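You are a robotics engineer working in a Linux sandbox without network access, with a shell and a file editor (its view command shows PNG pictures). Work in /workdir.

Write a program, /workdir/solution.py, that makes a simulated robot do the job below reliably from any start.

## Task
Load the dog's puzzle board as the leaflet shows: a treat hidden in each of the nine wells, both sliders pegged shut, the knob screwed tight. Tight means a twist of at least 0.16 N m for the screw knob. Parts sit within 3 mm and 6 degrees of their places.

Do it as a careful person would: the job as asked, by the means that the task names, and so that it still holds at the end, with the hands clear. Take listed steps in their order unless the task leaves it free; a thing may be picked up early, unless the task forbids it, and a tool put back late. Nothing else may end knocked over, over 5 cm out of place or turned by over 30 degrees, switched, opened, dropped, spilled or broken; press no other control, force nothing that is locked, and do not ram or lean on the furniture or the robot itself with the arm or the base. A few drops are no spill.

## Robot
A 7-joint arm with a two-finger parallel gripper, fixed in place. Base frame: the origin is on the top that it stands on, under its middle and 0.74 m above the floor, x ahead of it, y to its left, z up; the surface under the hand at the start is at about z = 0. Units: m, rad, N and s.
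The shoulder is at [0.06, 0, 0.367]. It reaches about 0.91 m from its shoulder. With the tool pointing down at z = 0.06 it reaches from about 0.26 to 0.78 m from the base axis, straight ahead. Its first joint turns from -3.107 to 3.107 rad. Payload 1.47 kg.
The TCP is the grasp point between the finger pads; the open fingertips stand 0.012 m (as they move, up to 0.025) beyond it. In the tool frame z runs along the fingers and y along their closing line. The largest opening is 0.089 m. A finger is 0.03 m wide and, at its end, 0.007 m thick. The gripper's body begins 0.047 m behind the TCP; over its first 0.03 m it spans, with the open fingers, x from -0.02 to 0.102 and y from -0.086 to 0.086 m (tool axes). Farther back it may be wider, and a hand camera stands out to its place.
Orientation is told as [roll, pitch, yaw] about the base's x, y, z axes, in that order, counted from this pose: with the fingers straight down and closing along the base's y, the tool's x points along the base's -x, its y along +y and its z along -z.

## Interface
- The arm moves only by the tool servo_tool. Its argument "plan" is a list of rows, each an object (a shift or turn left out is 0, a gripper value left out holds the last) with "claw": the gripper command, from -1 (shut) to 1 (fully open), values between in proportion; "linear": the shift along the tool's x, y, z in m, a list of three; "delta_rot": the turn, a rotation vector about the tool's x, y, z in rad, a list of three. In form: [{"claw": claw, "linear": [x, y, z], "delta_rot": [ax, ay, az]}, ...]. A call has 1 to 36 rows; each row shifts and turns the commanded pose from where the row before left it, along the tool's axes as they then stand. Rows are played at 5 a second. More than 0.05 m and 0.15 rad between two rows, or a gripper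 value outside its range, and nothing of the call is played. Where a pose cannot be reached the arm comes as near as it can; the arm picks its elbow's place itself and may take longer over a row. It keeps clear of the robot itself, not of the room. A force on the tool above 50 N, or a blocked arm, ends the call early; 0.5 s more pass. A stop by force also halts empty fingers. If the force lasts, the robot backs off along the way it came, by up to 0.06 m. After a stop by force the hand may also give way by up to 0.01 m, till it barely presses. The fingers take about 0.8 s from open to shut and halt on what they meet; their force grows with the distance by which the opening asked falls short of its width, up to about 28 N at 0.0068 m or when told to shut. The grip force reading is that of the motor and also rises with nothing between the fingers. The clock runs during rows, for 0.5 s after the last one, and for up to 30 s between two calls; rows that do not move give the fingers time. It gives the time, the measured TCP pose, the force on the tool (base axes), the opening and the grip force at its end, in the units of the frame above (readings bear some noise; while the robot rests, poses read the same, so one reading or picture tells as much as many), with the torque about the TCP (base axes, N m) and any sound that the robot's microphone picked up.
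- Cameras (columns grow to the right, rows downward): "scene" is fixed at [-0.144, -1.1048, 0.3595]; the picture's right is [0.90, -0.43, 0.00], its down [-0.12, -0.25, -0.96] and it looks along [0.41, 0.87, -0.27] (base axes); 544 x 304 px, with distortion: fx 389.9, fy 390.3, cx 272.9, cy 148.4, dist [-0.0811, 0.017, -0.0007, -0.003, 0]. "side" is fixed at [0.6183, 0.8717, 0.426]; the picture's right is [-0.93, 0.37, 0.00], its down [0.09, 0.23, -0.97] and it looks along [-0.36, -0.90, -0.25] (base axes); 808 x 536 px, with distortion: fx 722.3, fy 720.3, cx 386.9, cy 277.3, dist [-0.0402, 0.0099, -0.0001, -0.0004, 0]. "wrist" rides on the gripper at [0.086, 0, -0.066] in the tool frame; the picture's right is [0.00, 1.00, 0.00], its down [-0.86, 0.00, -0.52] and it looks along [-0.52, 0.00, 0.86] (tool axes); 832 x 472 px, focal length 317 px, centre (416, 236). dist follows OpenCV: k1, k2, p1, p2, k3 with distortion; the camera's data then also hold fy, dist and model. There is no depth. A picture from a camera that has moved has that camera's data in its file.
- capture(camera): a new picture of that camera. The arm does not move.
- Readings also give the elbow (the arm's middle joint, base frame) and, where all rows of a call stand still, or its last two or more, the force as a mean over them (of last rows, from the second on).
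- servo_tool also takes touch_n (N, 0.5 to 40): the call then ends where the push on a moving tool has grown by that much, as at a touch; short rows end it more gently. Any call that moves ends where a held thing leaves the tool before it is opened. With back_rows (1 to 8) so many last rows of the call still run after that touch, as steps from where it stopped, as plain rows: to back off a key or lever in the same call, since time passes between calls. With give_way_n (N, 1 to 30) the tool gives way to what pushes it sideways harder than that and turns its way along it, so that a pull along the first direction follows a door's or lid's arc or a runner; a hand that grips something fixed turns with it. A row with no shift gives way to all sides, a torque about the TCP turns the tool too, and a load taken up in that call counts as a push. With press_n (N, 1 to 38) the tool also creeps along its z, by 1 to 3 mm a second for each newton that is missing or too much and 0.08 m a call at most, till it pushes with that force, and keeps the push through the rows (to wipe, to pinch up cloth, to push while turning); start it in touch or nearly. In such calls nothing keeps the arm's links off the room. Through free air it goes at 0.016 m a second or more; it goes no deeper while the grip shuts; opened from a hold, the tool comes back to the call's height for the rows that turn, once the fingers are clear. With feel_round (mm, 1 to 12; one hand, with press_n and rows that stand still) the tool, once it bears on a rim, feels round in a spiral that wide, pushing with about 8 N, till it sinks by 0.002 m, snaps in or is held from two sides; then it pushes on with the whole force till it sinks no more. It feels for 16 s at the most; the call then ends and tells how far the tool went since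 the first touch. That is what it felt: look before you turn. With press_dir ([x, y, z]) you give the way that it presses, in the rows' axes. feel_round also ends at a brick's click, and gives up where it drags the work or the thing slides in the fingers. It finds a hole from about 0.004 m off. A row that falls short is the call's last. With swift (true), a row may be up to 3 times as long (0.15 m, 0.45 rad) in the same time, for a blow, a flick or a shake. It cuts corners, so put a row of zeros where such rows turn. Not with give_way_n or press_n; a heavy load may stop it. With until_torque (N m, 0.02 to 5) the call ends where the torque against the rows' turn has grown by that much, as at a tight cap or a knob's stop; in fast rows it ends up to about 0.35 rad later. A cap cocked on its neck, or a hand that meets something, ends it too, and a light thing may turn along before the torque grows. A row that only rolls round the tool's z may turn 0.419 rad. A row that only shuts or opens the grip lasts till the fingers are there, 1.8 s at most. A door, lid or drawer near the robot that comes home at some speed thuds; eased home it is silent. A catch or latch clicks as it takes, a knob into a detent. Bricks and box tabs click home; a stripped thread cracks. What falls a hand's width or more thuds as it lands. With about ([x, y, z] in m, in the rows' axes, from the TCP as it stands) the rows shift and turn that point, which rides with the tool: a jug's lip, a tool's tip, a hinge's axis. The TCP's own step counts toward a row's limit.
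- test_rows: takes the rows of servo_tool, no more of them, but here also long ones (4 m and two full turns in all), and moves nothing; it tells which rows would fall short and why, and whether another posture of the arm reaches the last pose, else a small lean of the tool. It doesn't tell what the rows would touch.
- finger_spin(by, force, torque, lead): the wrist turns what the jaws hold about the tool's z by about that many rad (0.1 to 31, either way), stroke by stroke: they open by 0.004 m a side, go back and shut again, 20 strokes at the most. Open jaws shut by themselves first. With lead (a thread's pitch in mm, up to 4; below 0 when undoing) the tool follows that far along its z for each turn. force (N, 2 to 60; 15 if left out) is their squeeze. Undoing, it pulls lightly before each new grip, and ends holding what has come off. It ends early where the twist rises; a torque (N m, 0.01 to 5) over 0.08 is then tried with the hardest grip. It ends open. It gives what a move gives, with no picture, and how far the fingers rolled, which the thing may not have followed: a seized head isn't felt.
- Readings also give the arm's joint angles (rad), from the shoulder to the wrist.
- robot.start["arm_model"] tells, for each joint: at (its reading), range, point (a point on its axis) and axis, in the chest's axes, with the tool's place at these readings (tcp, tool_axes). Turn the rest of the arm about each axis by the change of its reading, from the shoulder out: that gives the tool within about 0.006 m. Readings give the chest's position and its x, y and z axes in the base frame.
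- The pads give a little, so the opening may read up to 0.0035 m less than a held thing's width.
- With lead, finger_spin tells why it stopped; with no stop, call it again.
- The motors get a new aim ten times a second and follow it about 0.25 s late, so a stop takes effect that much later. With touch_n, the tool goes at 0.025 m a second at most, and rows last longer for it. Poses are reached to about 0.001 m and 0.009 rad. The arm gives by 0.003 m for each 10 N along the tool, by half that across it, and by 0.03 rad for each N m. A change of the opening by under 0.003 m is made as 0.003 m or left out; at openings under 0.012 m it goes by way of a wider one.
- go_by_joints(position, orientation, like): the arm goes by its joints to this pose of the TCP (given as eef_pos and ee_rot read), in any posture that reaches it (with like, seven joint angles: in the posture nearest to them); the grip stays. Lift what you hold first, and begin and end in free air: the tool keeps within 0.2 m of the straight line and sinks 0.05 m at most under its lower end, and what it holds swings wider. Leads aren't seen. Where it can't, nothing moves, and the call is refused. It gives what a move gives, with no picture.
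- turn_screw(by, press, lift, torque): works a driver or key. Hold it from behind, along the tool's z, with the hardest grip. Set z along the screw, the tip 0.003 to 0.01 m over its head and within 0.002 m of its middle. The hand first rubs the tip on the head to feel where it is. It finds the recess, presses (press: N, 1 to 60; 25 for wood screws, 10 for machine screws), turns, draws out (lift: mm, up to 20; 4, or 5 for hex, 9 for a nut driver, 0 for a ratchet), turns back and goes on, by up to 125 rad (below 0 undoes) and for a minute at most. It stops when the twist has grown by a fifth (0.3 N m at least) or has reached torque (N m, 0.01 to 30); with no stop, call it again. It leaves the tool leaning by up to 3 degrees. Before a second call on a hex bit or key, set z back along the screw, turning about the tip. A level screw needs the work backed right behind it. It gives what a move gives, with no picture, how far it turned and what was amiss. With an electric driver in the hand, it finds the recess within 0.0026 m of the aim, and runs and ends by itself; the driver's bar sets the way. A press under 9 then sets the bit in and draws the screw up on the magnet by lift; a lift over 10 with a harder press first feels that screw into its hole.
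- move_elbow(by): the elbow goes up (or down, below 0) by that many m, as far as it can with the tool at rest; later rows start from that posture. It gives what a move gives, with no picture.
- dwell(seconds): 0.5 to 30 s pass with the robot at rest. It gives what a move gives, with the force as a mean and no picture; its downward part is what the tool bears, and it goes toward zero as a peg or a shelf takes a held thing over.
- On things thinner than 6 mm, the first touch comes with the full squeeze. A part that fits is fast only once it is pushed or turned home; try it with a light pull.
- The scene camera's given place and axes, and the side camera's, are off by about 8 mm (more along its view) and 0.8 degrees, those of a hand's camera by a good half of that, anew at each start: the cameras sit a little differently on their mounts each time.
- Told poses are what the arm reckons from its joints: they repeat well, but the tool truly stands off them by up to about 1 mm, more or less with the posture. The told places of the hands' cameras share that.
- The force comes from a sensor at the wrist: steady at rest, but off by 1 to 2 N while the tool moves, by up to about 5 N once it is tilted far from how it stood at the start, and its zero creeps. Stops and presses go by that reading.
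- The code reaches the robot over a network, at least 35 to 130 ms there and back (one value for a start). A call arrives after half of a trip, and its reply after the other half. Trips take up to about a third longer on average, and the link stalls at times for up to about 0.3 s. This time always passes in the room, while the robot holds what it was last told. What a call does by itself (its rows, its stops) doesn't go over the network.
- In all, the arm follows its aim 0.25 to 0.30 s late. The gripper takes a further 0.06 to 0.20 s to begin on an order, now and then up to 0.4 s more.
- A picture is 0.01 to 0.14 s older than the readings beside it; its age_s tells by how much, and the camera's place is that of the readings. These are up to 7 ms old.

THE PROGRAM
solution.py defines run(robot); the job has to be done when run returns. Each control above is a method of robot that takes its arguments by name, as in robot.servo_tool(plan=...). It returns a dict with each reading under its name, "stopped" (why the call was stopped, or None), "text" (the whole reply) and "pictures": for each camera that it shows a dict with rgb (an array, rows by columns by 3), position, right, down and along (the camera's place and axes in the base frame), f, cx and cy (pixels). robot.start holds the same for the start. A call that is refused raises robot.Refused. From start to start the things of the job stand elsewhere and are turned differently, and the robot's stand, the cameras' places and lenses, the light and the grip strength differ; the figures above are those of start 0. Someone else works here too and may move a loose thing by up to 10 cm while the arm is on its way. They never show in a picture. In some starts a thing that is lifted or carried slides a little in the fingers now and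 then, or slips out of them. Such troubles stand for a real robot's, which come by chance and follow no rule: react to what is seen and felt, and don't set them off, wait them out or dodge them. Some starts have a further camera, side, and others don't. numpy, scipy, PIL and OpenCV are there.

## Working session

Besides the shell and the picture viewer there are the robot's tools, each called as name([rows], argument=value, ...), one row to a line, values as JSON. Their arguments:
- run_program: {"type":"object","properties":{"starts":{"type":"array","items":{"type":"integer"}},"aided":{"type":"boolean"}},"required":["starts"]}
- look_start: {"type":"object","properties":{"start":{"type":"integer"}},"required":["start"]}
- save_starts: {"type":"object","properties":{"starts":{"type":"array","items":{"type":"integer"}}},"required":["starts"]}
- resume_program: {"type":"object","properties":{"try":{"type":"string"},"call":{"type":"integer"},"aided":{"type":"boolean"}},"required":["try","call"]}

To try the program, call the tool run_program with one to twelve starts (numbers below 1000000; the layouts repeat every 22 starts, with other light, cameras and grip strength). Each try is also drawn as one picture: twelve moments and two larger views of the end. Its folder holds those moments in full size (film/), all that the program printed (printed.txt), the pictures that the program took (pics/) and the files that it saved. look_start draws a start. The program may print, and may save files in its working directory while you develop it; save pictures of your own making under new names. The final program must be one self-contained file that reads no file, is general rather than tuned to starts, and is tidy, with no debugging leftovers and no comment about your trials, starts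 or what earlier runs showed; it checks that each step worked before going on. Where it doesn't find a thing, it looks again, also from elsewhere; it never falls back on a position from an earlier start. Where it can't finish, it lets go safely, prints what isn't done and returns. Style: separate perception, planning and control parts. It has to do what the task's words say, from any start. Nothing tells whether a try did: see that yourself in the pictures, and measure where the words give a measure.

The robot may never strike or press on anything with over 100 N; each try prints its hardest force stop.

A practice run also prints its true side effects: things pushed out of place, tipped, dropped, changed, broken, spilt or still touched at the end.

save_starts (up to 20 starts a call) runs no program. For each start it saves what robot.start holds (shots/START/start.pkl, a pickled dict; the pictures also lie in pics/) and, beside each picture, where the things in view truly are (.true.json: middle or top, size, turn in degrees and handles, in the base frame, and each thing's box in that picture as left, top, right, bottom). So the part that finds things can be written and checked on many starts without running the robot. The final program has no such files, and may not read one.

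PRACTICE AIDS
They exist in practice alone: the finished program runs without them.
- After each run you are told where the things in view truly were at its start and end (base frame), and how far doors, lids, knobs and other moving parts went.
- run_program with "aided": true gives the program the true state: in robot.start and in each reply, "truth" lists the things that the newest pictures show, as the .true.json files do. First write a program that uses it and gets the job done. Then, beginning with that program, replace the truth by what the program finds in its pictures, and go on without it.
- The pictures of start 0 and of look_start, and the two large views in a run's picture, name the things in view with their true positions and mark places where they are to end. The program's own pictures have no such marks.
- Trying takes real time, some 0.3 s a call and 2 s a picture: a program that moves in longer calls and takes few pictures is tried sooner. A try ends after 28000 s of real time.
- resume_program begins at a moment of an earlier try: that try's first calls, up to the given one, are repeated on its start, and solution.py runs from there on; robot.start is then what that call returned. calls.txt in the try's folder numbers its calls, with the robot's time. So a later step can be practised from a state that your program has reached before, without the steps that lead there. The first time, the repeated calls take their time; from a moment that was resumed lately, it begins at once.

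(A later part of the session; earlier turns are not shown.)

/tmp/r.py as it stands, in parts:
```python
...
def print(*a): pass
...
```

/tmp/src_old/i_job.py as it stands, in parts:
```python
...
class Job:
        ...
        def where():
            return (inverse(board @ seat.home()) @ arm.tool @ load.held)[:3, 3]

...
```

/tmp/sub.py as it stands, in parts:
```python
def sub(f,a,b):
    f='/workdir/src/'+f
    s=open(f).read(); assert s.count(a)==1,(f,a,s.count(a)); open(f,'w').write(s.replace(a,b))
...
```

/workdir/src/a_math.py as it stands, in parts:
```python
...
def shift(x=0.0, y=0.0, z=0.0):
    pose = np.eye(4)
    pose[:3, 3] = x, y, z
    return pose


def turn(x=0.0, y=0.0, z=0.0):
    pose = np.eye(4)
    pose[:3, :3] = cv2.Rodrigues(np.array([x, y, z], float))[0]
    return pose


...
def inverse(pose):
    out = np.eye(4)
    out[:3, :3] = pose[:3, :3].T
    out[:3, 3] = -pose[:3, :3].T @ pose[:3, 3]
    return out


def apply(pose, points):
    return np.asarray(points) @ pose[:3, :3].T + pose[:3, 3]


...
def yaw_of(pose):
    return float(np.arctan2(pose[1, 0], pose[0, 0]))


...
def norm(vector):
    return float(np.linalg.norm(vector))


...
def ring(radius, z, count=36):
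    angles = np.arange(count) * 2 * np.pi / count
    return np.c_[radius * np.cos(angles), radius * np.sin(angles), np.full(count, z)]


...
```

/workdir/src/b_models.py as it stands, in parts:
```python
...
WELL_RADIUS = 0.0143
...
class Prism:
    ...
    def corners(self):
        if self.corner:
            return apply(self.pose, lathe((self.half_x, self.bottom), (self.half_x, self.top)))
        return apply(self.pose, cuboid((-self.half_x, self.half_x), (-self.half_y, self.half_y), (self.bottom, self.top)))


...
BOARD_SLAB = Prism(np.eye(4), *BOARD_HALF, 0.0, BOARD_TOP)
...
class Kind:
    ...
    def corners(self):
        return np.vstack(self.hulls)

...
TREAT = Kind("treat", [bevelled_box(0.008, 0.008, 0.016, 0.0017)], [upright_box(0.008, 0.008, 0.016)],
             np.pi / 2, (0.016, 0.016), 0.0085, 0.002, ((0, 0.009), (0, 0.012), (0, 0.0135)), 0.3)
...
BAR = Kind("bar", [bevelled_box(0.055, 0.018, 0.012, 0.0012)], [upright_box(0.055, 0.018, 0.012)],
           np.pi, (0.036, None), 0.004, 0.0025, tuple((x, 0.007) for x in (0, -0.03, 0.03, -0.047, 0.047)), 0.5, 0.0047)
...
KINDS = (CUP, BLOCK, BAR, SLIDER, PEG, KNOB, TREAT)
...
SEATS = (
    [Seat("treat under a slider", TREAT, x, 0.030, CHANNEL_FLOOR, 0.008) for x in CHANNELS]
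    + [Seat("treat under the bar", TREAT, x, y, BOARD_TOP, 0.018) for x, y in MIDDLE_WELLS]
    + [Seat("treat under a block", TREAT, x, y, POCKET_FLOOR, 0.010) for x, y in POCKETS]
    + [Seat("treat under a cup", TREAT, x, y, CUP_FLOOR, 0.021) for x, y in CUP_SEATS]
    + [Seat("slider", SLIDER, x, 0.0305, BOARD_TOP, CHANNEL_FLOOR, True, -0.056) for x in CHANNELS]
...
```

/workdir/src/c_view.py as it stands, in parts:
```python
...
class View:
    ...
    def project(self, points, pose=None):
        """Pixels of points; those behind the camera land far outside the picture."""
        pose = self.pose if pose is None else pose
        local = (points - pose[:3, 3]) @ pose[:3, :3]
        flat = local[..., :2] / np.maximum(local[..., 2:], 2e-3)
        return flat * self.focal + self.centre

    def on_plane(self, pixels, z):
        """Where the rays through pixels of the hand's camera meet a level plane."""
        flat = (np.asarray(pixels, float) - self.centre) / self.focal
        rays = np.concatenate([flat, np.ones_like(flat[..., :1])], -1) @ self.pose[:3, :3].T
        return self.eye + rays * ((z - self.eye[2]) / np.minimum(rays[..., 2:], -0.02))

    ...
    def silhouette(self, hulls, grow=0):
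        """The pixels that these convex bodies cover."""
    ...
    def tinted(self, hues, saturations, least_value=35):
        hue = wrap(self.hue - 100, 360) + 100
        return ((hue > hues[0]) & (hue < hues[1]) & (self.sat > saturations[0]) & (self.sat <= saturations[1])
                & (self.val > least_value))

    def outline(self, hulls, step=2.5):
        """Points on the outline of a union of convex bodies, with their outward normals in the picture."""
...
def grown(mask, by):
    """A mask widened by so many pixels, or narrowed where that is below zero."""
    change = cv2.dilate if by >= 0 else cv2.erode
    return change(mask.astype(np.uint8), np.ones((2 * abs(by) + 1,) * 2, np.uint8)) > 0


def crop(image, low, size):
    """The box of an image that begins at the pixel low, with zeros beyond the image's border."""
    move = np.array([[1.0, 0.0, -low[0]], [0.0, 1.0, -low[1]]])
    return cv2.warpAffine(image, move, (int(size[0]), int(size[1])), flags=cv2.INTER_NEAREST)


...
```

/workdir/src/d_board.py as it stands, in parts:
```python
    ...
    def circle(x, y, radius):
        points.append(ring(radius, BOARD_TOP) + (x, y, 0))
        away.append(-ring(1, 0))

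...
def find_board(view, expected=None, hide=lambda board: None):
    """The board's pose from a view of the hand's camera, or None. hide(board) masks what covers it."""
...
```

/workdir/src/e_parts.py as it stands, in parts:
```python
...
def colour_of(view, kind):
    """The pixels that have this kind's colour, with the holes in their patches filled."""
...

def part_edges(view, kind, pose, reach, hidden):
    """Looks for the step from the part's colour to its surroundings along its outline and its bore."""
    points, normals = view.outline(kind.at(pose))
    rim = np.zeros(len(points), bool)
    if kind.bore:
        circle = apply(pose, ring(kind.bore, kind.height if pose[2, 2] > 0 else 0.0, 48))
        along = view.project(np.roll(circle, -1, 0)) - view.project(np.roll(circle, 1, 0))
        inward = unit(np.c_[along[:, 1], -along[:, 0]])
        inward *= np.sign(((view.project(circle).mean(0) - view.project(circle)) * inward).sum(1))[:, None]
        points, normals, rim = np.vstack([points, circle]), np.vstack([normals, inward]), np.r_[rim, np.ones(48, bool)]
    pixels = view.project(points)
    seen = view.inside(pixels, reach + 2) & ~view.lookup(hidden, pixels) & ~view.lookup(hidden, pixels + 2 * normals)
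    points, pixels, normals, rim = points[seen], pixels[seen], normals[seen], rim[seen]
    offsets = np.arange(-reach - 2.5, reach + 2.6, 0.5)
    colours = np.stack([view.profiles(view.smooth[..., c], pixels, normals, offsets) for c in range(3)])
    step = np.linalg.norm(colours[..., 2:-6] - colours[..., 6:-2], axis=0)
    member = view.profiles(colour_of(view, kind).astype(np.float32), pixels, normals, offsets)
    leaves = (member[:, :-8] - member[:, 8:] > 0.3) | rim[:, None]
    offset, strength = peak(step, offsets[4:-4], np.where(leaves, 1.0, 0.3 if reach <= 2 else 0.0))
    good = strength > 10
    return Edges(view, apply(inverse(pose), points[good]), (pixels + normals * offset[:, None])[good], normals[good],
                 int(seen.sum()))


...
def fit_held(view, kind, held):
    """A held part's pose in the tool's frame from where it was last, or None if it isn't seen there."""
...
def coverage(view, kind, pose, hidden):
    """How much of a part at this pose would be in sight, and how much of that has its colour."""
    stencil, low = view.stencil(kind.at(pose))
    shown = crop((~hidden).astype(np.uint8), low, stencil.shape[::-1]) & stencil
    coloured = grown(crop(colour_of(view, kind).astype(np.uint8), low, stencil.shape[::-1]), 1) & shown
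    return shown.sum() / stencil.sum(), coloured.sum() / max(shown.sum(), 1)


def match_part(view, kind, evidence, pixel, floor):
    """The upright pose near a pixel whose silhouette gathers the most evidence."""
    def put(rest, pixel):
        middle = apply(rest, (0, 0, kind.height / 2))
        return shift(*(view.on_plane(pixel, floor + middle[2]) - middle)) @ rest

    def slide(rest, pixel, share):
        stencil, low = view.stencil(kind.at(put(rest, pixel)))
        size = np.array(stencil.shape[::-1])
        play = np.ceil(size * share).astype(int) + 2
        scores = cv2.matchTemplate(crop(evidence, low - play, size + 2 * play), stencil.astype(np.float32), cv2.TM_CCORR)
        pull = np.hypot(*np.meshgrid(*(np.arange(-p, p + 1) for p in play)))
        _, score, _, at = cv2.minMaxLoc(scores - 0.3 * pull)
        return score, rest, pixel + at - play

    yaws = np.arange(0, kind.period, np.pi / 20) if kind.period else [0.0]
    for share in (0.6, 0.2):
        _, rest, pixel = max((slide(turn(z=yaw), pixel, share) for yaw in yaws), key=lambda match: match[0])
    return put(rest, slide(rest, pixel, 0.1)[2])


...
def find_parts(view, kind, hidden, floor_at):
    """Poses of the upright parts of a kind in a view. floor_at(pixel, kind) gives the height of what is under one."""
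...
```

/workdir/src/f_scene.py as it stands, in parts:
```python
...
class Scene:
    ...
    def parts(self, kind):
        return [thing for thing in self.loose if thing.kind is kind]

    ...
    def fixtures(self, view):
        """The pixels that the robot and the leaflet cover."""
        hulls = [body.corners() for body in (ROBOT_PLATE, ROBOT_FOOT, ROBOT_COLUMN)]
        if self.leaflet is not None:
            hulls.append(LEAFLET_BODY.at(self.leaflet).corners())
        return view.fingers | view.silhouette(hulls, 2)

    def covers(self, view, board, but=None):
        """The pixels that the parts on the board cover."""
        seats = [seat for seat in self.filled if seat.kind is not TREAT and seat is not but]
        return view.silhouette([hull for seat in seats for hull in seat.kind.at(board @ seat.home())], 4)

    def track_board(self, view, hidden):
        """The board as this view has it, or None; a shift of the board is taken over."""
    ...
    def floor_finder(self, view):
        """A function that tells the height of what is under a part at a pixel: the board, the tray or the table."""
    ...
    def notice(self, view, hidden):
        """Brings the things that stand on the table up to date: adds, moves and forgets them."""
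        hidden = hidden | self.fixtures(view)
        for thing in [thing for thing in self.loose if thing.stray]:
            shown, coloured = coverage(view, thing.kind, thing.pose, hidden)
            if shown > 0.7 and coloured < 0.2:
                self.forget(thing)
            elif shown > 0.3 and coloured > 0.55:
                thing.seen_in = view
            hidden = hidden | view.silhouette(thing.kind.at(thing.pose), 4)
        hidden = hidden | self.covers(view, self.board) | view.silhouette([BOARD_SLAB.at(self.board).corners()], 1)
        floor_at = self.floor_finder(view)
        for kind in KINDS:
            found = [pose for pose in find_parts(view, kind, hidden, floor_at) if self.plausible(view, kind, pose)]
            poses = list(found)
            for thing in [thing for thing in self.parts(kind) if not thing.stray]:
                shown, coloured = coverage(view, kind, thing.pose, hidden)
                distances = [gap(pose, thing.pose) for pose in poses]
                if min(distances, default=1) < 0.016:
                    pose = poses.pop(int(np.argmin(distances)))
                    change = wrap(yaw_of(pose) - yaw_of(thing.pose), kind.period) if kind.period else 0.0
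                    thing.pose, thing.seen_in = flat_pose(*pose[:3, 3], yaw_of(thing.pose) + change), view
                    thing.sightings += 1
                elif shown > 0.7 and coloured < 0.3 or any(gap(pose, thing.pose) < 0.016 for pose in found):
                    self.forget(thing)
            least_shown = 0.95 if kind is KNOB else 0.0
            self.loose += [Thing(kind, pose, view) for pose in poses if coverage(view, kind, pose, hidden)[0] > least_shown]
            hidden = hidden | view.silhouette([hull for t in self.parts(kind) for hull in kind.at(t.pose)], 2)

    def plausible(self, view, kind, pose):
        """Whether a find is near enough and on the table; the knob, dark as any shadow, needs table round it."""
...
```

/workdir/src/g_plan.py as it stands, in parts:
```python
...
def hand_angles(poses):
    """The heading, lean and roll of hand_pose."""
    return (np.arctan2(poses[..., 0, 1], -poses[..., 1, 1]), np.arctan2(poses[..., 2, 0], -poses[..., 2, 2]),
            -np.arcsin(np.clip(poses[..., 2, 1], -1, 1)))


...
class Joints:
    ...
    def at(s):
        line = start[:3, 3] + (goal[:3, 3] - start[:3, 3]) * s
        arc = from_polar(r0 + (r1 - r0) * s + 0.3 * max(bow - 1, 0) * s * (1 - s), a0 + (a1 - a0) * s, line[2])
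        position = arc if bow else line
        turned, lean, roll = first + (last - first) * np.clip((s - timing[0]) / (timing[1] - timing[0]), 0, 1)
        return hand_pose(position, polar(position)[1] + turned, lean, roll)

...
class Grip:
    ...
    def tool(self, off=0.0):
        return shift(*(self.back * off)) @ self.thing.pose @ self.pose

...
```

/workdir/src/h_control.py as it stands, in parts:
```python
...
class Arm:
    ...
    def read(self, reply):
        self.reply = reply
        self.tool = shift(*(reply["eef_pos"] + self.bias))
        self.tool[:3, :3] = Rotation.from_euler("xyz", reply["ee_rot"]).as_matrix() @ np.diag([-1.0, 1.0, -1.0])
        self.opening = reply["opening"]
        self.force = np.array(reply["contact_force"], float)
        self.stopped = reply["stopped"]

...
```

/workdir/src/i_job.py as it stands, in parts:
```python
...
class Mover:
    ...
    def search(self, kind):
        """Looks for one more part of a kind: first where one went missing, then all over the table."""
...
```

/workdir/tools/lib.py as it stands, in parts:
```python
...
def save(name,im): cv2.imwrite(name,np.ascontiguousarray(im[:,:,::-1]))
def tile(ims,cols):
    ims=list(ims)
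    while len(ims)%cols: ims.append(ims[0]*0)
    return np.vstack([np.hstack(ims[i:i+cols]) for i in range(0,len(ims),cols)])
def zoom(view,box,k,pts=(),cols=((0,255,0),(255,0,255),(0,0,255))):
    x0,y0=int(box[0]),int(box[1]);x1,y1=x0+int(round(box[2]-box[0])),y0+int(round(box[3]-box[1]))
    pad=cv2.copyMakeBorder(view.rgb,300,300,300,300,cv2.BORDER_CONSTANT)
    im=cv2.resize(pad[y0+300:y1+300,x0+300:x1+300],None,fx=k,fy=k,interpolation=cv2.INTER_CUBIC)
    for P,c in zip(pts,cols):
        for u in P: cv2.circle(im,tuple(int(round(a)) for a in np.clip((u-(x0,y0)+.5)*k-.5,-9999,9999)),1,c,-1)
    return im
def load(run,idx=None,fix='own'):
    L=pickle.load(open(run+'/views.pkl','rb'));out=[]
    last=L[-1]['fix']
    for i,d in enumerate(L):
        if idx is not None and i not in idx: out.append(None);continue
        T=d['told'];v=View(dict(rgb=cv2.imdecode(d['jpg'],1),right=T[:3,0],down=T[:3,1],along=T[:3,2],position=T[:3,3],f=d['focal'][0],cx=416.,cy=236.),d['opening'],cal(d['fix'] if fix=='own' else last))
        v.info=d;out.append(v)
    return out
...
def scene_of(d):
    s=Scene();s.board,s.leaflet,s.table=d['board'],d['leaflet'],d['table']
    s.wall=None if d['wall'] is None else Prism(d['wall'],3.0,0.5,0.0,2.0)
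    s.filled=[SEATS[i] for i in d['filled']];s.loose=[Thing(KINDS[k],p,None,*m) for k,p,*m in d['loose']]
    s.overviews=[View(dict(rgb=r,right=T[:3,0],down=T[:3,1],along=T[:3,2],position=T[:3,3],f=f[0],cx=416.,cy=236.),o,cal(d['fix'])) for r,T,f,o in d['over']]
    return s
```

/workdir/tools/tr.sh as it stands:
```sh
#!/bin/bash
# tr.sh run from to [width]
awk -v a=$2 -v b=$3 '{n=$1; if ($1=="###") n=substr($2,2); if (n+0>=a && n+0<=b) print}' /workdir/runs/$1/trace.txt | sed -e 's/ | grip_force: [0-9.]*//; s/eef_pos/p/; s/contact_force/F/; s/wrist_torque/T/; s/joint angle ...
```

```bash
cd /workdir && grep -n -A8 "treat under a cup', 0.0)" runs/020_start117/log.txt | cut -c1-200; python3 - <<'E'
exec(open('/workdir/tools/lib.py').read())
S=pickle.load(open('runs/020_start111/states.pkl','rb'))
s=scene_of(S[311])
for t in s.parts(BAR): print(t.pose[:3,3],yaw_of(t.pose),t.sightings,t.misses)
# all placed treats by truth: offset from the well's middle, tilt, height
rows=[]
for r in sorted(glob.glob('runs/019_*')+glob.glob('runs/020_*')):
    L=pickle.load(open(r+'/views.pkl','rb'));best={}
    for i,d in enumerate(L):
        T=d['truth']
        if not T or d['board'] is None: continue
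        if isinstance(T,dict): T=T.get('things',T)
        for t in T:
            if 'treat' in t['name']:
                p=apply(inverse(d['board']),t['centre'])
                for k,seat in enumerate(SEATS[:9]):
                    if np.hypot(p[0]-seat.x,p[1]-seat.y)<0.012 and p[2]<seat.floor+0.013 and k in d['state']['filled']:
                        best[k]=f"{np.hypot(p[0]-seat.x,p[1]-seat.y)*1e3:.1f}/{(p[2]-seat.floor-0.008)*1e3:.0f}/{t['tilt']}"
    print(r,[best.get(k) for k in range(9)])
E
```

```text
56:[150 p28] fill ('treat under a cup', 0.0)
57-[154 p29]   take [ 0.028 -0.36   0.004] off 1.5 5 swivel/lean -0.05 -0.15 [-1.412, 0.302, -0.23, 2.494, 0.168, 0.508, -0.082]
58-[157 p29]   gripped 0.0148 27.7 [-0.757 -0.57   0.655]
59-[163 p30]    held treat 0.85 [ 0.989 -0.011 -0.063] [-0.008 -0.074  0.481]
60-[163 p30]   aim [ 0.348 -0.31  -0.001] -4.08 swivel 0.09 [-0.571, 0.325, -0.112, 2.419, 0.051, 0.55, -0.124]
61-[167 p30]   down [-0.04   0.604  1.012] False
62-[170 p31]    well 1.82 0.0
63-[170 p31] fill ('treat under a cup', 0.064)
64-[175 p32]   take [ 0.072 -0.371  0.004] off 0.4 36 swivel/lean 0.54 -0.15 [-1.335, 0.311, -0.166, 2.478, -0.042, 0.489, -0.464]
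[0.49631926 0.33022609 0.        ] 1.4243394110383958 1 0
[0.51900669 0.33490742 0.        ] 1.3864241026502715 1 0
runs/019_start11 ['1.6/0/0', '1.1/0/0', '0.8/0/0', '1.6/0/0', '1.0/-0/0', '0.5/-0/0', '1.0/0/0', '1.5/-0/0', '0.7/0/0']
runs/019_start15 ['0.7/-0/0', '1.9/-0/0', '1.2/-0/0', '0.7/-0/0', '0.9/-0/0', '1.0/-0/0', '2.8/2/20', '0.5/-0/0', '1.4/-0/0']
runs/019_start6 ['2.6/0/0', '0.6/0/0', '0.4/0/0', '0.6/0/0', '1.2/-0/0', '0.3/-0/0', '0.9/0/0', '1.1/0/0', '1.3/0/0']
runs/020_start110 ['0.9/0/0', '2.6/0/0', '1.4/0/0', '1.3/0/0', '1.0/-0/0', '1.1/-0/0', '0.8/0/0', '2.0/0/0', '1.8/0/0']
runs/020_start111 ['0.6/-0/0', '1.9/-0/0', '0.2/-0/0', '1.3/-0/0', '0.5/-0/0', '0.6/-0/0', '1.0/-0/0', '1.1/-0/0', '1.3/-0/0']
runs/020_start113 ['1.7/0/0', '1.0/0/0', '1.7/0/0', '0.8/0/0', '1.3/-0/0', '1.7/-0/0', '1.1/0/0', '0.8/0/0', '1.4/0/0']
runs/020_start115 ['0.6/-0/0', '1.2/-0/0', '0.9/-0/0', '0.8/-0/0', '1.6/-0/0', '0.2/-0/0', '0.7/-0/0', '0.3/-0/0', '0.7/-0/0']
runs/020_start117 ['1.9/0/0', '1.8/0/0', '1.6/0/0', '1.2/0/0', '1.5/-0/0', '0.9/-0/0', '0.6/0/0', '1.7/2/14', '0.9/0/0']
runs/020_start118 ['0.9/-0/0', '1.3/-0/0', '1.9/-0/0', '0.7/-0/0', '1.3/-0/0', '1.0/-0/0', '1.7/-0/0', '1.6/-0/0', None]
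runs/020_start119 ['3.5/0/0', '2.2/0/0', '0.2/0/0', '0.9/0/0', '1.1/-0/0', '1.6/-0/0', '0.4/0/0', '0.3/0/0', '0.5/0/0']
runs/020_start122 ['1.5/0/0', '2.0/0/0', '1.7/0/0', '2.0/0/0', '1.0/-0/0', '1.2/-0/0', '1.4/0/0', '1.2/0/0', '1.0/0/0']
runs/020_start124 ['0.4/0/0', '1.4/0/0', '1.1/0/0', '1.0/0/0', '1.2/-0/0', '0.4/-0/0', '1.1/0/0', '1.3/0/0', '1.7/0/0']
runs/020_start126 ['1.9/0/0', '0.5/0/0', '0.6/0/0', '1.0/0/0', '1.7/-0/0', '1.4/-0/0', '0.4/0/0', '1.4/0/0', '0.4/0/0']
runs/020_start127 ['1.3/0/0', '1.2/0/0', '2.0/0/0', '0.5/0/0', '0.6/-0/0', '0.6/-0/0', '1.4/0/0', '1.0/0/0', '0.5/0/0']
runs/020_start128 ['2.2/-0/0', '1.5/-0/0', '0.3/-0/0', '1.0/-0/0', '0.3/-0/0', '0.9/-0/0', '2.0/-0/0', '1.7/-0/0', '0.7/-0/0']
```

```bash
cd /workdir && grep -n -A8 "treat under a cup', -0.064)" runs/019_start15/log.txt | cut -c1-200; tools/tr.sh 020_start117 163 170 240;  cat > /tmp/m3.py <<'E'
exec(open('/workdir/tools/lib.py').read())
import re
ims=[]
def show(run,idx,seat):
    V=load('runs/'+run,idx)
    for i in idx:
        v=V[i]; st=v.info['state']; s=scene_of(st)
        b=find_board(v,s.board)
        if b is None: b=s.board
        c=v.project(apply(b,(seat.x,seat.y,seat.rim+0.008)))
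        pts=[v.project(apply(b@shift(seat.x,seat.y),ring(WELL_RADIUS,seat.rim,60)))]
        if st['load']:
            h=fit_held(v,TREAT,st['load'][1]); 
            pts.append(v.project(v.outline(TREAT.at(v.tool@h))[0]))
            T=v.info['truth']; T=T.get('things',T) if isinstance(T,dict) else T
            ce=apply(v.tool@h,(0,0,.008)); t=min((t for t in T if 'treat' in t['name']),key=lambda t:norm(ce-t['centre']))
            print(run,i,'est-true',(ce-t['centre'])*1e3,t['tilt'],'board',b[:3,3],[t['centre'] for t in T if 'board' in t['name']])
            c=(c+v.project(ce))/2
        ims.append(zoom(v,(c[0]-80,c[1]-80,c[0]+80,c[1]+80),3,pts))
show('020_start117',(30,31,33),SEATS[7])
show('019_start15',(int(sys.argv[1]),int(sys.argv[1])+1,int(sys.argv[1])+3),SEATS[6])
save('/tmp/a.png',tile(ims,3))
E
```

```text
48:[230 p24] fill ('treat under a cup', -0.064)
49-[249 p25]   take [0.193 0.133 0.004] off 3.6 0 swivel/lean -0.15 -0.3 [0.641, -0.002, 0.141, 2.943, 0.07, 0.503, 0.063]
50-[252 p25]   gripped 0.0147 27.8 [ 1.07  -0.01  -0.146]
51-[269 p26]    held treat 0.58 [-0.335 -0.037  0.086] [ 0.135 -0.008  0.43 ]
52-[272 p26] Setback: the treat slipped out of the fingers.
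53:[272 p26] fill ('treat under a cup', -0.064)
54-[276 p27]    well 0.0 0.0
55-[276 p27]    well 0.0 0.0
56-[276 p27]    well 0.0 0.0
57-[285 p30]    stray treat [ 0.346 -0.181  0.037] tilt 6 [0.99 0.68 1.67]
58:[285 p30] fill ('treat under a cup', -0.064)
59-[288 p31]   take [ 0.346 -0.181  0.037] off 0.0 0 swivel/lean 1.27 -0.1 [-0.492, 0.082, -0.042, 2.693, -0.227, 0.405, -1.038]
60-[291 p31]   gripped 0.0147 28.0 [ 0.427 -0.045  0.238]
61-[298 p32]    held treat 1.0 [-0.39  -0.171  0.318] [ 0.     0.005 -0.012]
62-[300 p32]   set down [-0.02  -0.41   0.001] 0 lean 0.0 1.1321517604446356
63:[303 p32] fill ('treat under a cup', -0.064)
64-[312 p33]   take [0.211 0.195 0.004] off 4.0 38 swivel/lean 0.18 -0.15 [0.836, 0.054, 0.08, 2.882, -0.093, 0.353, -0.094]
65-[312 p33] Setback: the treat lies otherwise than it seemed.
66:[312 p33] fill ('treat under a cup', -0.064)
67-[315 p34]   take [0.21  0.195 0.004] off 0.9 1 swivel/lean -0.47 -0.3 [0.773, 0.122, 0.066, 2.772, 0.225, 0.538, 0.199]
68-[318 p34]   gripped 0.0147 28.5 [-0.522  0.554 -0.499]
69-[324 p35]    held treat 0.72 [ 0.083 -0.021  0.211] [-0.017 -0.116  0.37 ]
70-[327 p36]    held treat 0.68 [-0.47   0.04  -0.028] [-0.001  0.211 -0.67 ]
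71-[330 p37]    held treat 0.6 [ 0.307 -0.026  0.16 ] [-0.011 -0.162  0.515]
72-[333 p38]    held treat 0.92 [-0.502  0.042  0.123] [-0.014  0.236 -0.751]
73-[336 p39]    held treat 0.62 [ 0.225 -0.009  0.182] [-0.014 -0.065  0.207]
74-[339 p40]    held treat 0.85 [-0.449  0.021  0.071] [-0.009  0.139 -0.441]
--
80:[351 p44] fill ('treat under a cup', -0.064)
81-[354 p45]    held treat 0.54 [1.822 0.017 0.393] [-0.024  0.079 -0.25 ]
82-[358 p46]    held treat 0.88 [-0.637 -0.196  0.105] [-0.011 -0.158  0.499]
83-[361 p47]    held treat 0.54 [0.384 0.162 0.089] [-0.006 -0.151  0.48 ]
84-[364 p48]    held treat 0.64 [-0.499 -0.181 -0.007] [-0.001 -0.012  0.037]
85-[367 p49]    held treat 0.58 [ 0.406 -0.018  0.116] [-0.007 -0.094  0.299]
86-[370 p50]    held treat 0.88 [-0.587 -0.044  0.076] [-0.009  0.07  -0.219]
87-[373 p51]    held treat 0.56 [ 0.295 -0.018  0.154] [-0.011 -0.105  0.331]
88-[376 p52]    held treat 0.8 [-0.408 -0.005 -0.052] [ 0.002  0.147 -0.462]
--
92:[382 p54] fill ('treat under a cup', -0.064)
93-[387 p55]    held treat 0.96 [-0.197 -0.099  0.292] [-0.025  0.069 -0.218]
94-[389 p55]   set down [ 0.34   0.28  -0.001] 0 lean -0.307 -1.0021313167756922
95-[406 p56]   take [0.17  0.173 0.004] off 0.7 0 swivel/lean -0.61 -0.3 [0.785, 0.023, 0.127, 2.925, 0.332, 0.473, 0.222]
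96-[409 p56]   gripped 0.0147 28.4 [ 0.185 -0.226 -0.068]
97-[427 p57]    held treat 0.72 [-0.066 -0.021  0.201] [0.016 0.093 0.297]
98-[430 p58]    held treat 0.92 [-0.555  0.048  0.132] [ 0.014 -0.217 -0.689]
99-[433 p59]    held treat 0.72 [ 0.155 -0.045  0.183] [0.014 0.238 0.756]
100-[436 p60]    held treat 0.92 [-0.404  0.037  0.048] [ 0.006 -0.189 -0.6  ]
--
108:[454 p66] fill ('treat under a cup', -0.064)
109-[457 p67]    held treat 0.76 [ 0.107 -0.199  0.112] [0.008 0.071 0.223]
110-[461 p68]    held treat 0.88 [-0.178 -0.001 -0.019] [-0.001 -0.088 -0.279]
111-[464 p69]    held treat 0.65 [ 0.099 -0.006  0.043] [0.003 0.048 0.151]
112-[467 p70]    held treat 0.88 [-0.131  0.038 -0.031] [-0.002 -0.087 -0.274]
113-[470 p71]    held treat 0.68 [ 0.034 -0.01   0.083] [0.007 0.078 0.246]
114-[473 p72]    held treat 0.76 [-0.086  0.047 -0.033] [-0.002 -0.035 -0.108]
115-[475 p72] Setback: the treat slipped out of the fingers.
116:[475 p72] fill ('treat under a cup', -0.064)
117-[478 p73]    well 1.67 0.0
118-[478 p73] fill ('treat under a cup', 0.0)
119-[483 p74]   take [ 0.342  0.28  -0.   ] off 2.9 17 swivel/lean -0.35 0.0 [0.696, 0.326, 0.08, 2.506, -0.079, 0.309, 0.408]
120-[483 p74] Setback: the treat lies otherwise than it seemed.
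121-[483 p74] fill ('treat under a cup', 0.0)
122-[487 p75]   take [ 0.341  0.28  -0.   ] off 0.2 1 swivel/lean -0.04 -0.0 [0.862, 0.319, -0.068, 2.512, 0.073, 0.314, -0.012]
123-[490 p75]   gripped 0.0147 28.3 [ 0.01   0.166 -0.58 ]
124-[508 p76]    held treat 1.0 [-0.164  0.     0.326] [ 0.003  0.    -0.028]
163 capture {'camera': 'wrist'} -> pic 30 None
### [163 p30]    held treat 0.85 [ 0.989 -0.011 -0.063] [-0.008 -0.074  0.481]
### [163 p30]   aim [ 0.348 -0.31  -0.001] -4.08 swivel 0.09 [-0.571,0.325,-0.112,2.419,0.051,0.55,-0.124]
164 {'plan': 2} -> p: [0.3556,-0.2459,0.0711] | r: [-0.002,-0.15,2.541] | F: [0.2,0.6,0.2] | T: [-0.08,0.05,0.02] | o: 0.0144 | J: [-0.576,0.374,-0.103,2.419,0.059,0.503,-0.129]
165 {'plan': 1} -> p: [0.3565,-0.245,0.071] | r: [0.005,-0.152,2.539] | F: [0.3,0.6,0.3] | T: [-0.1,0.06,0.02] | o: 0.0144 | J: [-0.565,0.374,-0.11,2.416,0.049,0.506,-0.113]
166 {'plan': 1} -> p: [0.3559,-0.2467,0.0709] | r: [0.005,-0.152,2.539] | F: [0.3,0.6,0.2] | T: [-0.1,0.06,0.01] | o: 0.0144 | J: [-0.567,0.375,-0.11,2.414,0.049,0.506,-0.115]
167 {'plan': 3,'touch_n': 4} -> p: [0.3561,-0.2452,0.0663] | r: [-0.002,-0.15,2.532] | F: [0.3,0.5,0.4] | T: [-0.08,0.06,0.02] | o: 0.0144 | J: [-0.576,0.387,-0.101,2.416,0.066,0.49,-0.124]
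### [167 p30]   down [-0.04   0.604  1.012] False
168 {'plan': 1,'claw': -0.44} -> p: [0.3561,-0.2452,0.0663] | r: [-0.002,-0.15,2.532] | F: [0.3,0.5,0.5] | T: [-0.09,0.06,0.02] | o: 0.0244 | J: [-0.576,0.387,-0.101,2.416,0.066,0.49,-0.124]
169 {'plan': 4} -> p: [0.3562,-0.2456,0.116] | r: [-0.002,-0.148,2.532] | F: [0.2,0.7,0.2] | T: [-0.11,0.05,0.02] | o: 0.0244 | J: [-0.56,0.237,-0.124,2.426,0.035,0.628,-0.103]
170 capture {'camera': 'wrist'} -> pic 31 None
### [170 p31]    well 1.82 0.0
### [170 p31] fill ('treat under a cup',0.064)
```

```bash
cd /workdir && python3 /tmp/m3.py 72 | grep -v held
```

```text
020_start117 30 est-true [ 0.4966927  -0.45295826 -0.21871921] 0 board [ 0.348192   -0.31020055 -0.00061977] [[0.349, -0.311, 0.031]]
019_start15 72 est-true [-1.11211441  1.97476709 -2.44958678] 29 board [ 0.31729315 -0.14629008 -0.00026788] [[0.318, -0.148, 0.031]]
```

View /tmp/a.png

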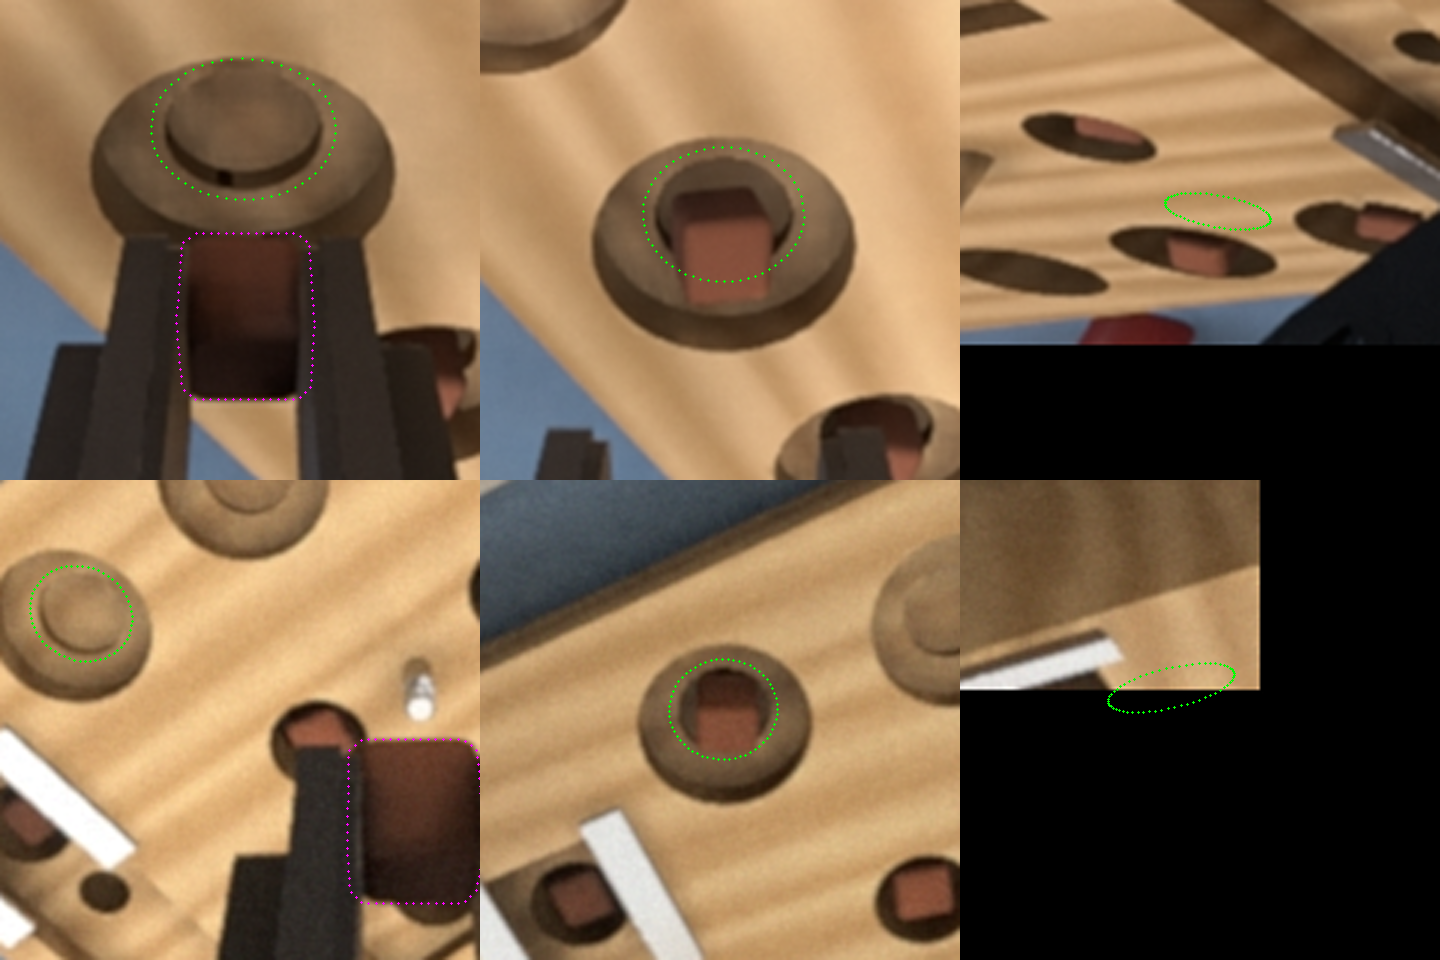

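```bash
cd /workdir && cat > /tmp/t1.py <<'E'
exec(open('/workdir/tools/lib.py').read())
import builtins,re
P=print
def print(*a,**k): pass
rows=[]
for r in sorted(glob.glob('runs/019_*')+glob.glob('runs/020_*')):
    L=pickle.load(open(r+'/views.pkl','rb'))
    idx=[i for i,d in enumerate(L[:-1]) if d['state']['load'] and KINDS[d['state']['load'][0]] is TREAT and len(L[i+1]['state']['filled'])==len(d['state']['filled'])+1]
    V=load(r,set(idx)|{i+1 for i in idx})
    log=open(r+'/log.txt').read()
    for i in idx:
        v,w=V[i],V[i+1]; st=v.info['state']; s=scene_of(st); k=w.info['state']['filled'][-1]; seat=SEATS[k]
        h=fit_held(v,TREAT,st['load'][1]); prior=st['load'][1]
        if h is None: h=prior
        b=s.track_board(v,v.silhouette(TREAT.at(v.tool@h),6))
        if b is None: continue
        def things(x):
            T=x.info['truth']; return T.get('things',T) if isinstance(T,dict) else T
        ce=apply(v.tool@h,(0,0,.008)); cp=apply(v.tool@prior,(0,0,.008))
        t=min((t for t in things(v) if 'treat' in t['name']),key=lambda t:norm(ce-t['centre']))
        tb=[t for t in things(v) if 'board' in t['name']]
        if not tb or norm(ce-t['centre'])>0.006: continue
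        hd=hand_angles(v.tool)[0]; R=turn(z=hd)[:3,:3]
        well=apply(b,(seat.x,seat.y,seat.floor+.008))
        f=min((t for t in things(w) if 'treat' in t['name']),key=lambda t:norm(well-t['centre']))
        m=re.search(rf'p{i}\]   down \[([^]]*)\]',log); dn=np.array(m[1].split(),float)
        eb=b[:3,3]-np.array(tb[0]['centre'])*(1,1,0)
        fin=np.array(f['centre'])-(well-eb)
        rows.append(np.r_[k,hand_angles(v.tool)[1],R.T@(ce-t['centre'])*1e3,R.T@(cp-t['centre'])*1e3,R.T@eb*1e3,R.T@dn,R.T@fin*1e3])
A=np.array(rows); np.save('/tmp/t1.npy',A)
P(len(A))
for n,c in (('held est-true',2),('prior-true',5),('board est-true',8),('down',11),('final',14)):
    P(n,A[:,c:c+3].mean(0).round(2),A[:,c:c+3].std(0).round(2))
rel=A[:,8:11]-A[:,2:5]; P('board-held',rel.mean(0).round(2),rel.std(0).round(2))
rel2=A[:,8:11]-A[:,5:8]; P('board-prior',rel2.mean(0).round(2),rel2.std(0).round(2))
for l in (-.3,-.15,0,.15,.3):
    m=np.abs(A[:,1]-l)<.05
    if m.any(): P(l,m.sum(),'rel',rel[m].mean(0).round(2),'final',A[m,14:16].mean(0).round(2),A[m,14:16].std(0).round(2))
for ks in ((0,1),(2,3),(4,5),(6,7,8)):
    m=np.isin(A[:,0],ks); P(ks,m.sum(),'final',A[m,14:16].mean(0).round(2),A[m,14:16].std(0).round(2),'pred',(rel+A[:,11:14])[m,:2].mean(0).round(2),(rel+A[:,11:14])[m,:2].std(0).round(2),'resid',(A[:,14:17]-rel-A[:,11:14])[m,:2].std(0).round(2))
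E
python3 /tmp/t1.py
```

```text
133
held est-true [-0.39 -0.06 -0.14] [0.79 0.66 0.45]
prior-true [-0.4  -0.06  0.08] [0.7  0.67 0.63]
board est-true [-0.53 -0.22 -0.16] [0.62 0.79 0.27]
down [-0.03  0.01  0.07] [0.45 0.39 0.4 ]
final [-0.12  0.02  0.  ] [0.89 0.87 0.2 ]
board-held [-0.14 -0.16 -0.02] [0.73 0.46 0.48]
board-prior [-0.13 -0.15 -0.23] [0.69 0.44 0.66]
-0.3 58 rel [-0.08 -0.31  0.12] final [-0.04 -0.23] [0.77 0.68]
-0.15 51 rel [-0.29 -0.11 -0.06] final [-0.2   0.23] [0.99 0.78]
0 17 rel [-0.23  0.09 -0.39] final [-0.17  0.06] [1.02 1.36]
0.15 2 rel [ 0.03  0.34 -0.05] final [-0.7   1.31] [0.01 0.27]
0.3 3 rel [ 0.33  0.03 -0.21] final [ 0.04 -0.14] [0.39 0.57]
(0, 1) 30 final [-0.09  0.15] [1.08 1.21] pred [ 0.1  -0.06] [0.93 0.64] resid [0.67 1.06]
(2, 3) 30 final [-0.13 -0.1 ] [0.81 0.73] pred [-0.25 -0.2 ] [0.89 0.62] resid [0.51 0.45]
(4, 5) 30 final [-0.09 -0.14] [0.82 0.79] pred [-0.11 -0.28] [0.79 0.61] resid [0.7  0.57]
(6, 7, 8) 43 final [-0.15  0.12] [0.84 0.67] pred [-0.35 -0.07] [0.9  0.61] resid [0.71 0.57]
```

```bash
cd /workdir && cat /tmp/sub.py /tmp/r.py; cat > /tmp/m4.py <<'E'
exec(open('/workdir/tools/lib.py').read())
def mp(view, kind, evidence, pixel, floor, shares):
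    def put(rest, pixel):
        middle = apply(rest, (0, 0, kind.height / 2))
        return shift(*(view.on_plane(pixel, floor + middle[2]) - middle)) @ rest
    def slide(rest, pixel, share):
        stencil, low = view.stencil(kind.at(put(rest, pixel)))
        size = np.array(stencil.shape[::-1])
        play = np.ceil(size * share).astype(int) + 2
        scores = cv2.matchTemplate(crop(evidence, low - play, size + 2 * play), stencil.astype(np.float32), cv2.TM_CCORR)
        pull = np.hypot(*np.meshgrid(*(np.arange(-p, p + 1) for p in play)))
        _, score, _, at = cv2.minMaxLoc(scores - 0.3 * pull)
        return score, rest, pixel + at - play
    yaws = np.arange(0, kind.period, np.pi / 20) if kind.period else [0.0]
    for share in shares:
        sc, rest, pixel = max((slide(turn(z=yaw), pixel, share) for yaw in yaws), key=lambda match: match[0])
        print('    ',round(sc),round(yaw_of(rest),2),pixel)
    return put(rest, slide(rest, pixel, 0.1)[2])
for run,idx in (('111',(46,)),('115',(48,)),('124',(47,)),('127',(46,))):
    V=load('runs/020_start'+run,idx)
    for i in idx:
        view=V[i]; s=scene_of(view.info['state']); kind=BAR
        hidden=s.fixtures(view)
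        hidden = hidden | s.covers(view, s.board) | view.silhouette([BOARD_SLAB.at(s.board).corners()], 1)
        left= colour_of(view, kind) & ~hidden
        evidence = np.where(left, 1.0, np.where(hidden, -0.05, -1.0)).astype(np.float32)
        depth = cv2.distanceTransform(left.astype(np.uint8), cv2.DIST_L2, 3)
        pixel = np.array(cv2.minMaxLoc(depth)[3], float)
        t=s.parts(BAR)[0]; print(run,pixel,view.project(apply(t.pose,(0,0,.006))),yaw_of(t.pose)%np.pi)
        m=mp(view,kind,evidence,pixel,0,(.6,.2,.2,.2,.2))
E
python3 /tmp/m4.py
```

```text
def sub(f,a,b):
    f='/workdir/src/'+f
    s=open(f).read(); assert s.count(a)==1,(f,a,s.count(a)); open(f,'w').write(s.replace(a,b))
def between(f,a,b,new):
    f='/workdir/src/'+f
    s=open(f).read(); assert s.count(a)==1,(f,a,s.count(a)); i=s.index(a); j=s.index(b,i+1) if b else len(s); open(f,'w').write(s[:i]+new+s[j:])
# regression: known things that are plainly in view but not found
exec(open('/workdir/tools/lib.py').read())
import builtins
pr=builtins.print
def print(*a): pass
for run in sys.argv[1:]:
    V=load('runs/'+run); n=miss=0; t0=time.time()
    for i,v in enumerate(V):
        st=v.info['state']
        if not v.calibrated or st['load']: continue
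        s=scene_of(st); before=list(s.loose); poses=[t.pose for t in before]
        b=s.track_board(v,np.zeros(v.shape,bool))
        hid=s.fixtures(v)|s.covers(v,s.board)|v.silhouette([BOARD_SLAB.at(s.board).corners()],1)
        s.notice(v,np.zeros(v.shape,bool))
        for t,p in zip(before,poses):
            sh,co=coverage(v,t.kind,p,hid)
            if sh>0.85 and co>0.75 and norm(p[:3,3]-v.eye)<0.4:
                n+=1
                if t.seen_in is not v: miss+=1; pr(run,i,t.kind.name,p[:3,3].round(3),round(sh,2),round(co,2),round(norm(p[:3,3]-v.eye),2))
        for t in s.loose:
            if t not in before: pr(run,i,'NEW',t.kind.name,t.pose[:3,3].round(3),round(norm(t.pose[:3,3]-v.eye),2))
    pr(run,n,miss,round(time.time()-t0))
111 [401. 164.] [402.69151371 226.84661059] 1.3644268173057474
     5475 1.1 [375. 285.]
     4936 1.1 [396. 258.]
     9973 1.41 [405. 226.]
     12657 1.41 [405. 227.]
     12747 1.41 [405. 227.]
115 [419. 153.] [418.52202336 221.96390644] 1.0949739233205333
     5737 1.1 [438. 294.]
     4377 1.26 [423. 269.]
     9244 1.1 [419. 239.]
     13401 1.1 [418. 224.]
     15063 1.1 [419. 221.]
124 [422. 137.] [423.14391725 210.6626039 ] 2.6654532541712115
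     4741 2.36 [378. 290.]
     2902 2.36 [400. 264.]
     9377 2.67 [420. 233.]
     14398 2.67 [422. 216.]
     16959 2.67 [421. 210.]
127 [413. 142.] [413.035474   213.77795165] 1.776510178527555
     2533 2.2 [466. 281.]
     3083 2.2 [440. 253.]
     10411 1.88 [419. 220.]
     14328 1.73 [410. 212.]
     14443 1.73 [411. 216.]
```

```bash
cd /workdir && cat > /tmp/e1.py <<'E'
exec(open('/tmp/sub.py').read())
sub('e_parts.py','''    for share in (0.6, 0.2):
        _, rest, pixel = max((slide(turn(z=yaw), pixel, share) for yaw in yaws), key=lambda match: match[0])
    return put(rest, slide(rest, pixel, 0.1)[2])
''','''    for share in (0.6,) + (0.2,) * 6:
        before = pixel
        _, rest, pixel = max((slide(turn(z=yaw), pixel, share) for yaw in yaws), key=lambda match: match[0])
        if norm(pixel - before) < 3:
            break
    return put(rest, slide(rest, pixel, 0.1)[2])
''')
sub('e_parts.py','''def part_edges(view''','''def admit_glare(view, hidden):
    """Counts pale orange as the bar's colour where the board, whose wood looks the same, is among the hidden pixels."""
    view.masks[BAR] = colour_of(view, BAR) | grown(grown(view.tinted((16, 44), (0.22, 1), 190) & ~hidden, -2), 2)


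def part_edges(view''')
sub('f_scene.py','''        floor_at = self.floor_finder(view)
        for kind in KINDS:
            found = [pose for pose in find_parts(view, kind, hidden, floor_at) if self.plausible(view, kind, pose)]
            poses = list(found)
''','''        admit_glare(view, hidden)
        floor_at = self.floor_finder(view)
        for kind in KINDS:
            found = [pose for pose in find_parts(view, kind, hidden, floor_at) if self.plausible(view, kind, pose)]
            poses, taken = list(found), view.silhouette([hull for pose in found for hull in kind.at(pose)], 2)
''')
sub('f_scene.py','''                shown, coloured = coverage(view, kind, thing.pose, hidden)
                distances''','''                shown, coloured = coverage(view, kind, thing.pose, hidden)[0], coverage(view, kind, thing.pose, hidden | taken)[1]
                distances''')
E
python3 /tmp/e1.py; (python3 /tmp/r.py 020_start111 020_start115 020_start117 020_start124 020_start127 020_start110 > /tmp/o1 &  python3 /tmp/r.py 020_start113 020_start118 020_start119 020_start122 020_start126 020_start128 > /tmp/o2; wait); cat /tmp/o1 /tmp/o2 | sed 's/020_start//'
```

```text
113 110 0 18
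118 9 treat [0.158 0.132 0.004] 1.0 0.89 0.33
118 59 1 6
119 39 cup [ 0.343 -0.154 -0.   ] 1.0 0.86 0.26
119 88 1 356
122 15 treat [0.193 0.046 0.004] 0.95 0.9 0.39
122 80 1 13
126 37 NEW peg [ 0.276 -0.664  0.   ] 0.2
126 75 0 13
128 110 0 17
```

```bash
cd /workdir && cat /tmp/o1; free -g; cat > /tmp/r2.py <<'E'
exec(open('/workdir/tools/lib.py').read())
import builtins
pr=builtins.print
def print(*a): pass
for run in sys.argv[1:]:
    n=len(pickle.load(open('runs/'+run+'/views.pkl','rb')))
    V=load('runs/'+run)
    for i,v in enumerate(V):
        st=v.info['state']
        if not v.calibrated or st['load']: continue
        t0=time.time()
        s=scene_of(st); b=s.track_board(v,np.zeros(v.shape,bool)); s.notice(v,np.zeros(v.shape,bool))
        V[i]=None
        if time.time()-t0>1: pr(run,i,time.time()-t0,flush=True)
E
timeout 400 python3 /tmp/r2.py 020_start119
```

```text
               total        used        free      shared  buff/cache   available
Mem:               3           0           3           0           0           3
Swap:              0           0           0
```

```bash
cd /workdir && for r in 111 115 117 124 127 110; do python3 /tmp/r.py 020_start$r; done | sed 's/020_start//' | awk '!/NEW bar \[ 0.70/ || !s[$1]++'
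```

```text
111 12 NEW peg [ 0.176 -0.33  -0.   ] 0.4
111 48 NEW bar [ 0.496  0.33  -0.   ] 0.16
111 49 NEW bar [0.519 0.335 0.   ] 0.21
111 84 0 13
115 9 NEW block [ 0.292 -0.296 -0.   ] 0.61
115 34 NEW slider [ 0.232 -0.137  0.   ] 0.22
115 35 block [ 0.292 -0.279  0.   ] 0.95 1.0 0.17
115 90 1 17
117 36 NEW peg [ 0.685 -0.418  0.   ] 0.15
117 53 NEW peg [ 0.748 -0.458  0.   ] 0.42
117 57 NEW peg [ 0.746 -0.457 -0.   ] 0.25
117 64 NEW bar [ 0.702 -0.5   -0.   ] 0.2
117 95 NEW bar [ 0.7   -0.501 -0.   ] 0.35
117 143 NEW bar [ 0.699 -0.501 -0.   ] 0.35
117 171 0 44
124 35 NEW peg [ 0.73  -0.317  0.   ] 0.21
124 91 0 15
127 22 treat [0.191 0.214 0.004] 1.0 0.81 0.19
127 27 NEW treat [0.237 0.255 0.004] 0.34
127 65 NEW block [ 0.069 -0.437 -0.   ] 0.28
127 97 1 18
110 40 NEW slider [ 0.148 -0.467 -0.   ] 0.28
110 67 NEW peg [ 0.129 -0.533 -0.   ] 0.2
110 123 0 22
```

```bash
cd /workdir && cat > tools/ov.py <<'E'
# ov.py scale cols run:idx ...   known things (green) and things after notice (magenta)
exec(open('/workdir/tools/lib.py').read())
def print(*a): pass
ims=[];k=float(sys.argv[1])
for a in sys.argv[3:]:
    run,i=a.split(':'); i=int(i)
    v=load(glob.glob('/workdir/runs/'+run)[-1],[i])[i]; s=scene_of(v.info['state']); im=cv2.resize(v.rgb,None,fx=k,fy=k,interpolation=cv2.INTER_AREA)
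    def draw(c):
        for t in s.loose:
            if (apply(inverse(v.pose),t.pose[:3,3])[2])<0.03: continue
            for p in v.project(v.outline(t.kind.at(t.pose),4)[0])*k: cv2.circle(im,tuple(int(a) for a in np.clip(p,-999,1999)),0,c,-1)
    draw((0,255,0))
    if v.calibrated:
        s.track_board(v,np.zeros(v.shape,bool)); s.notice(v,np.zeros(v.shape,bool)); draw((255,0,255))
    cv2.putText(im,a[-12:],(3,18),0,.6,(255,0,0),2); ims.append(im)
save('/tmp/a.png',tile(ims,int(sys.argv[2])))
E
python3 tools/ov.py 0.75 3 020_start115:{9,34,35} 020_start117:{36,53,57} 020_start124:35 020_start126:37 020_start127:22
```

```text
(no output)
```

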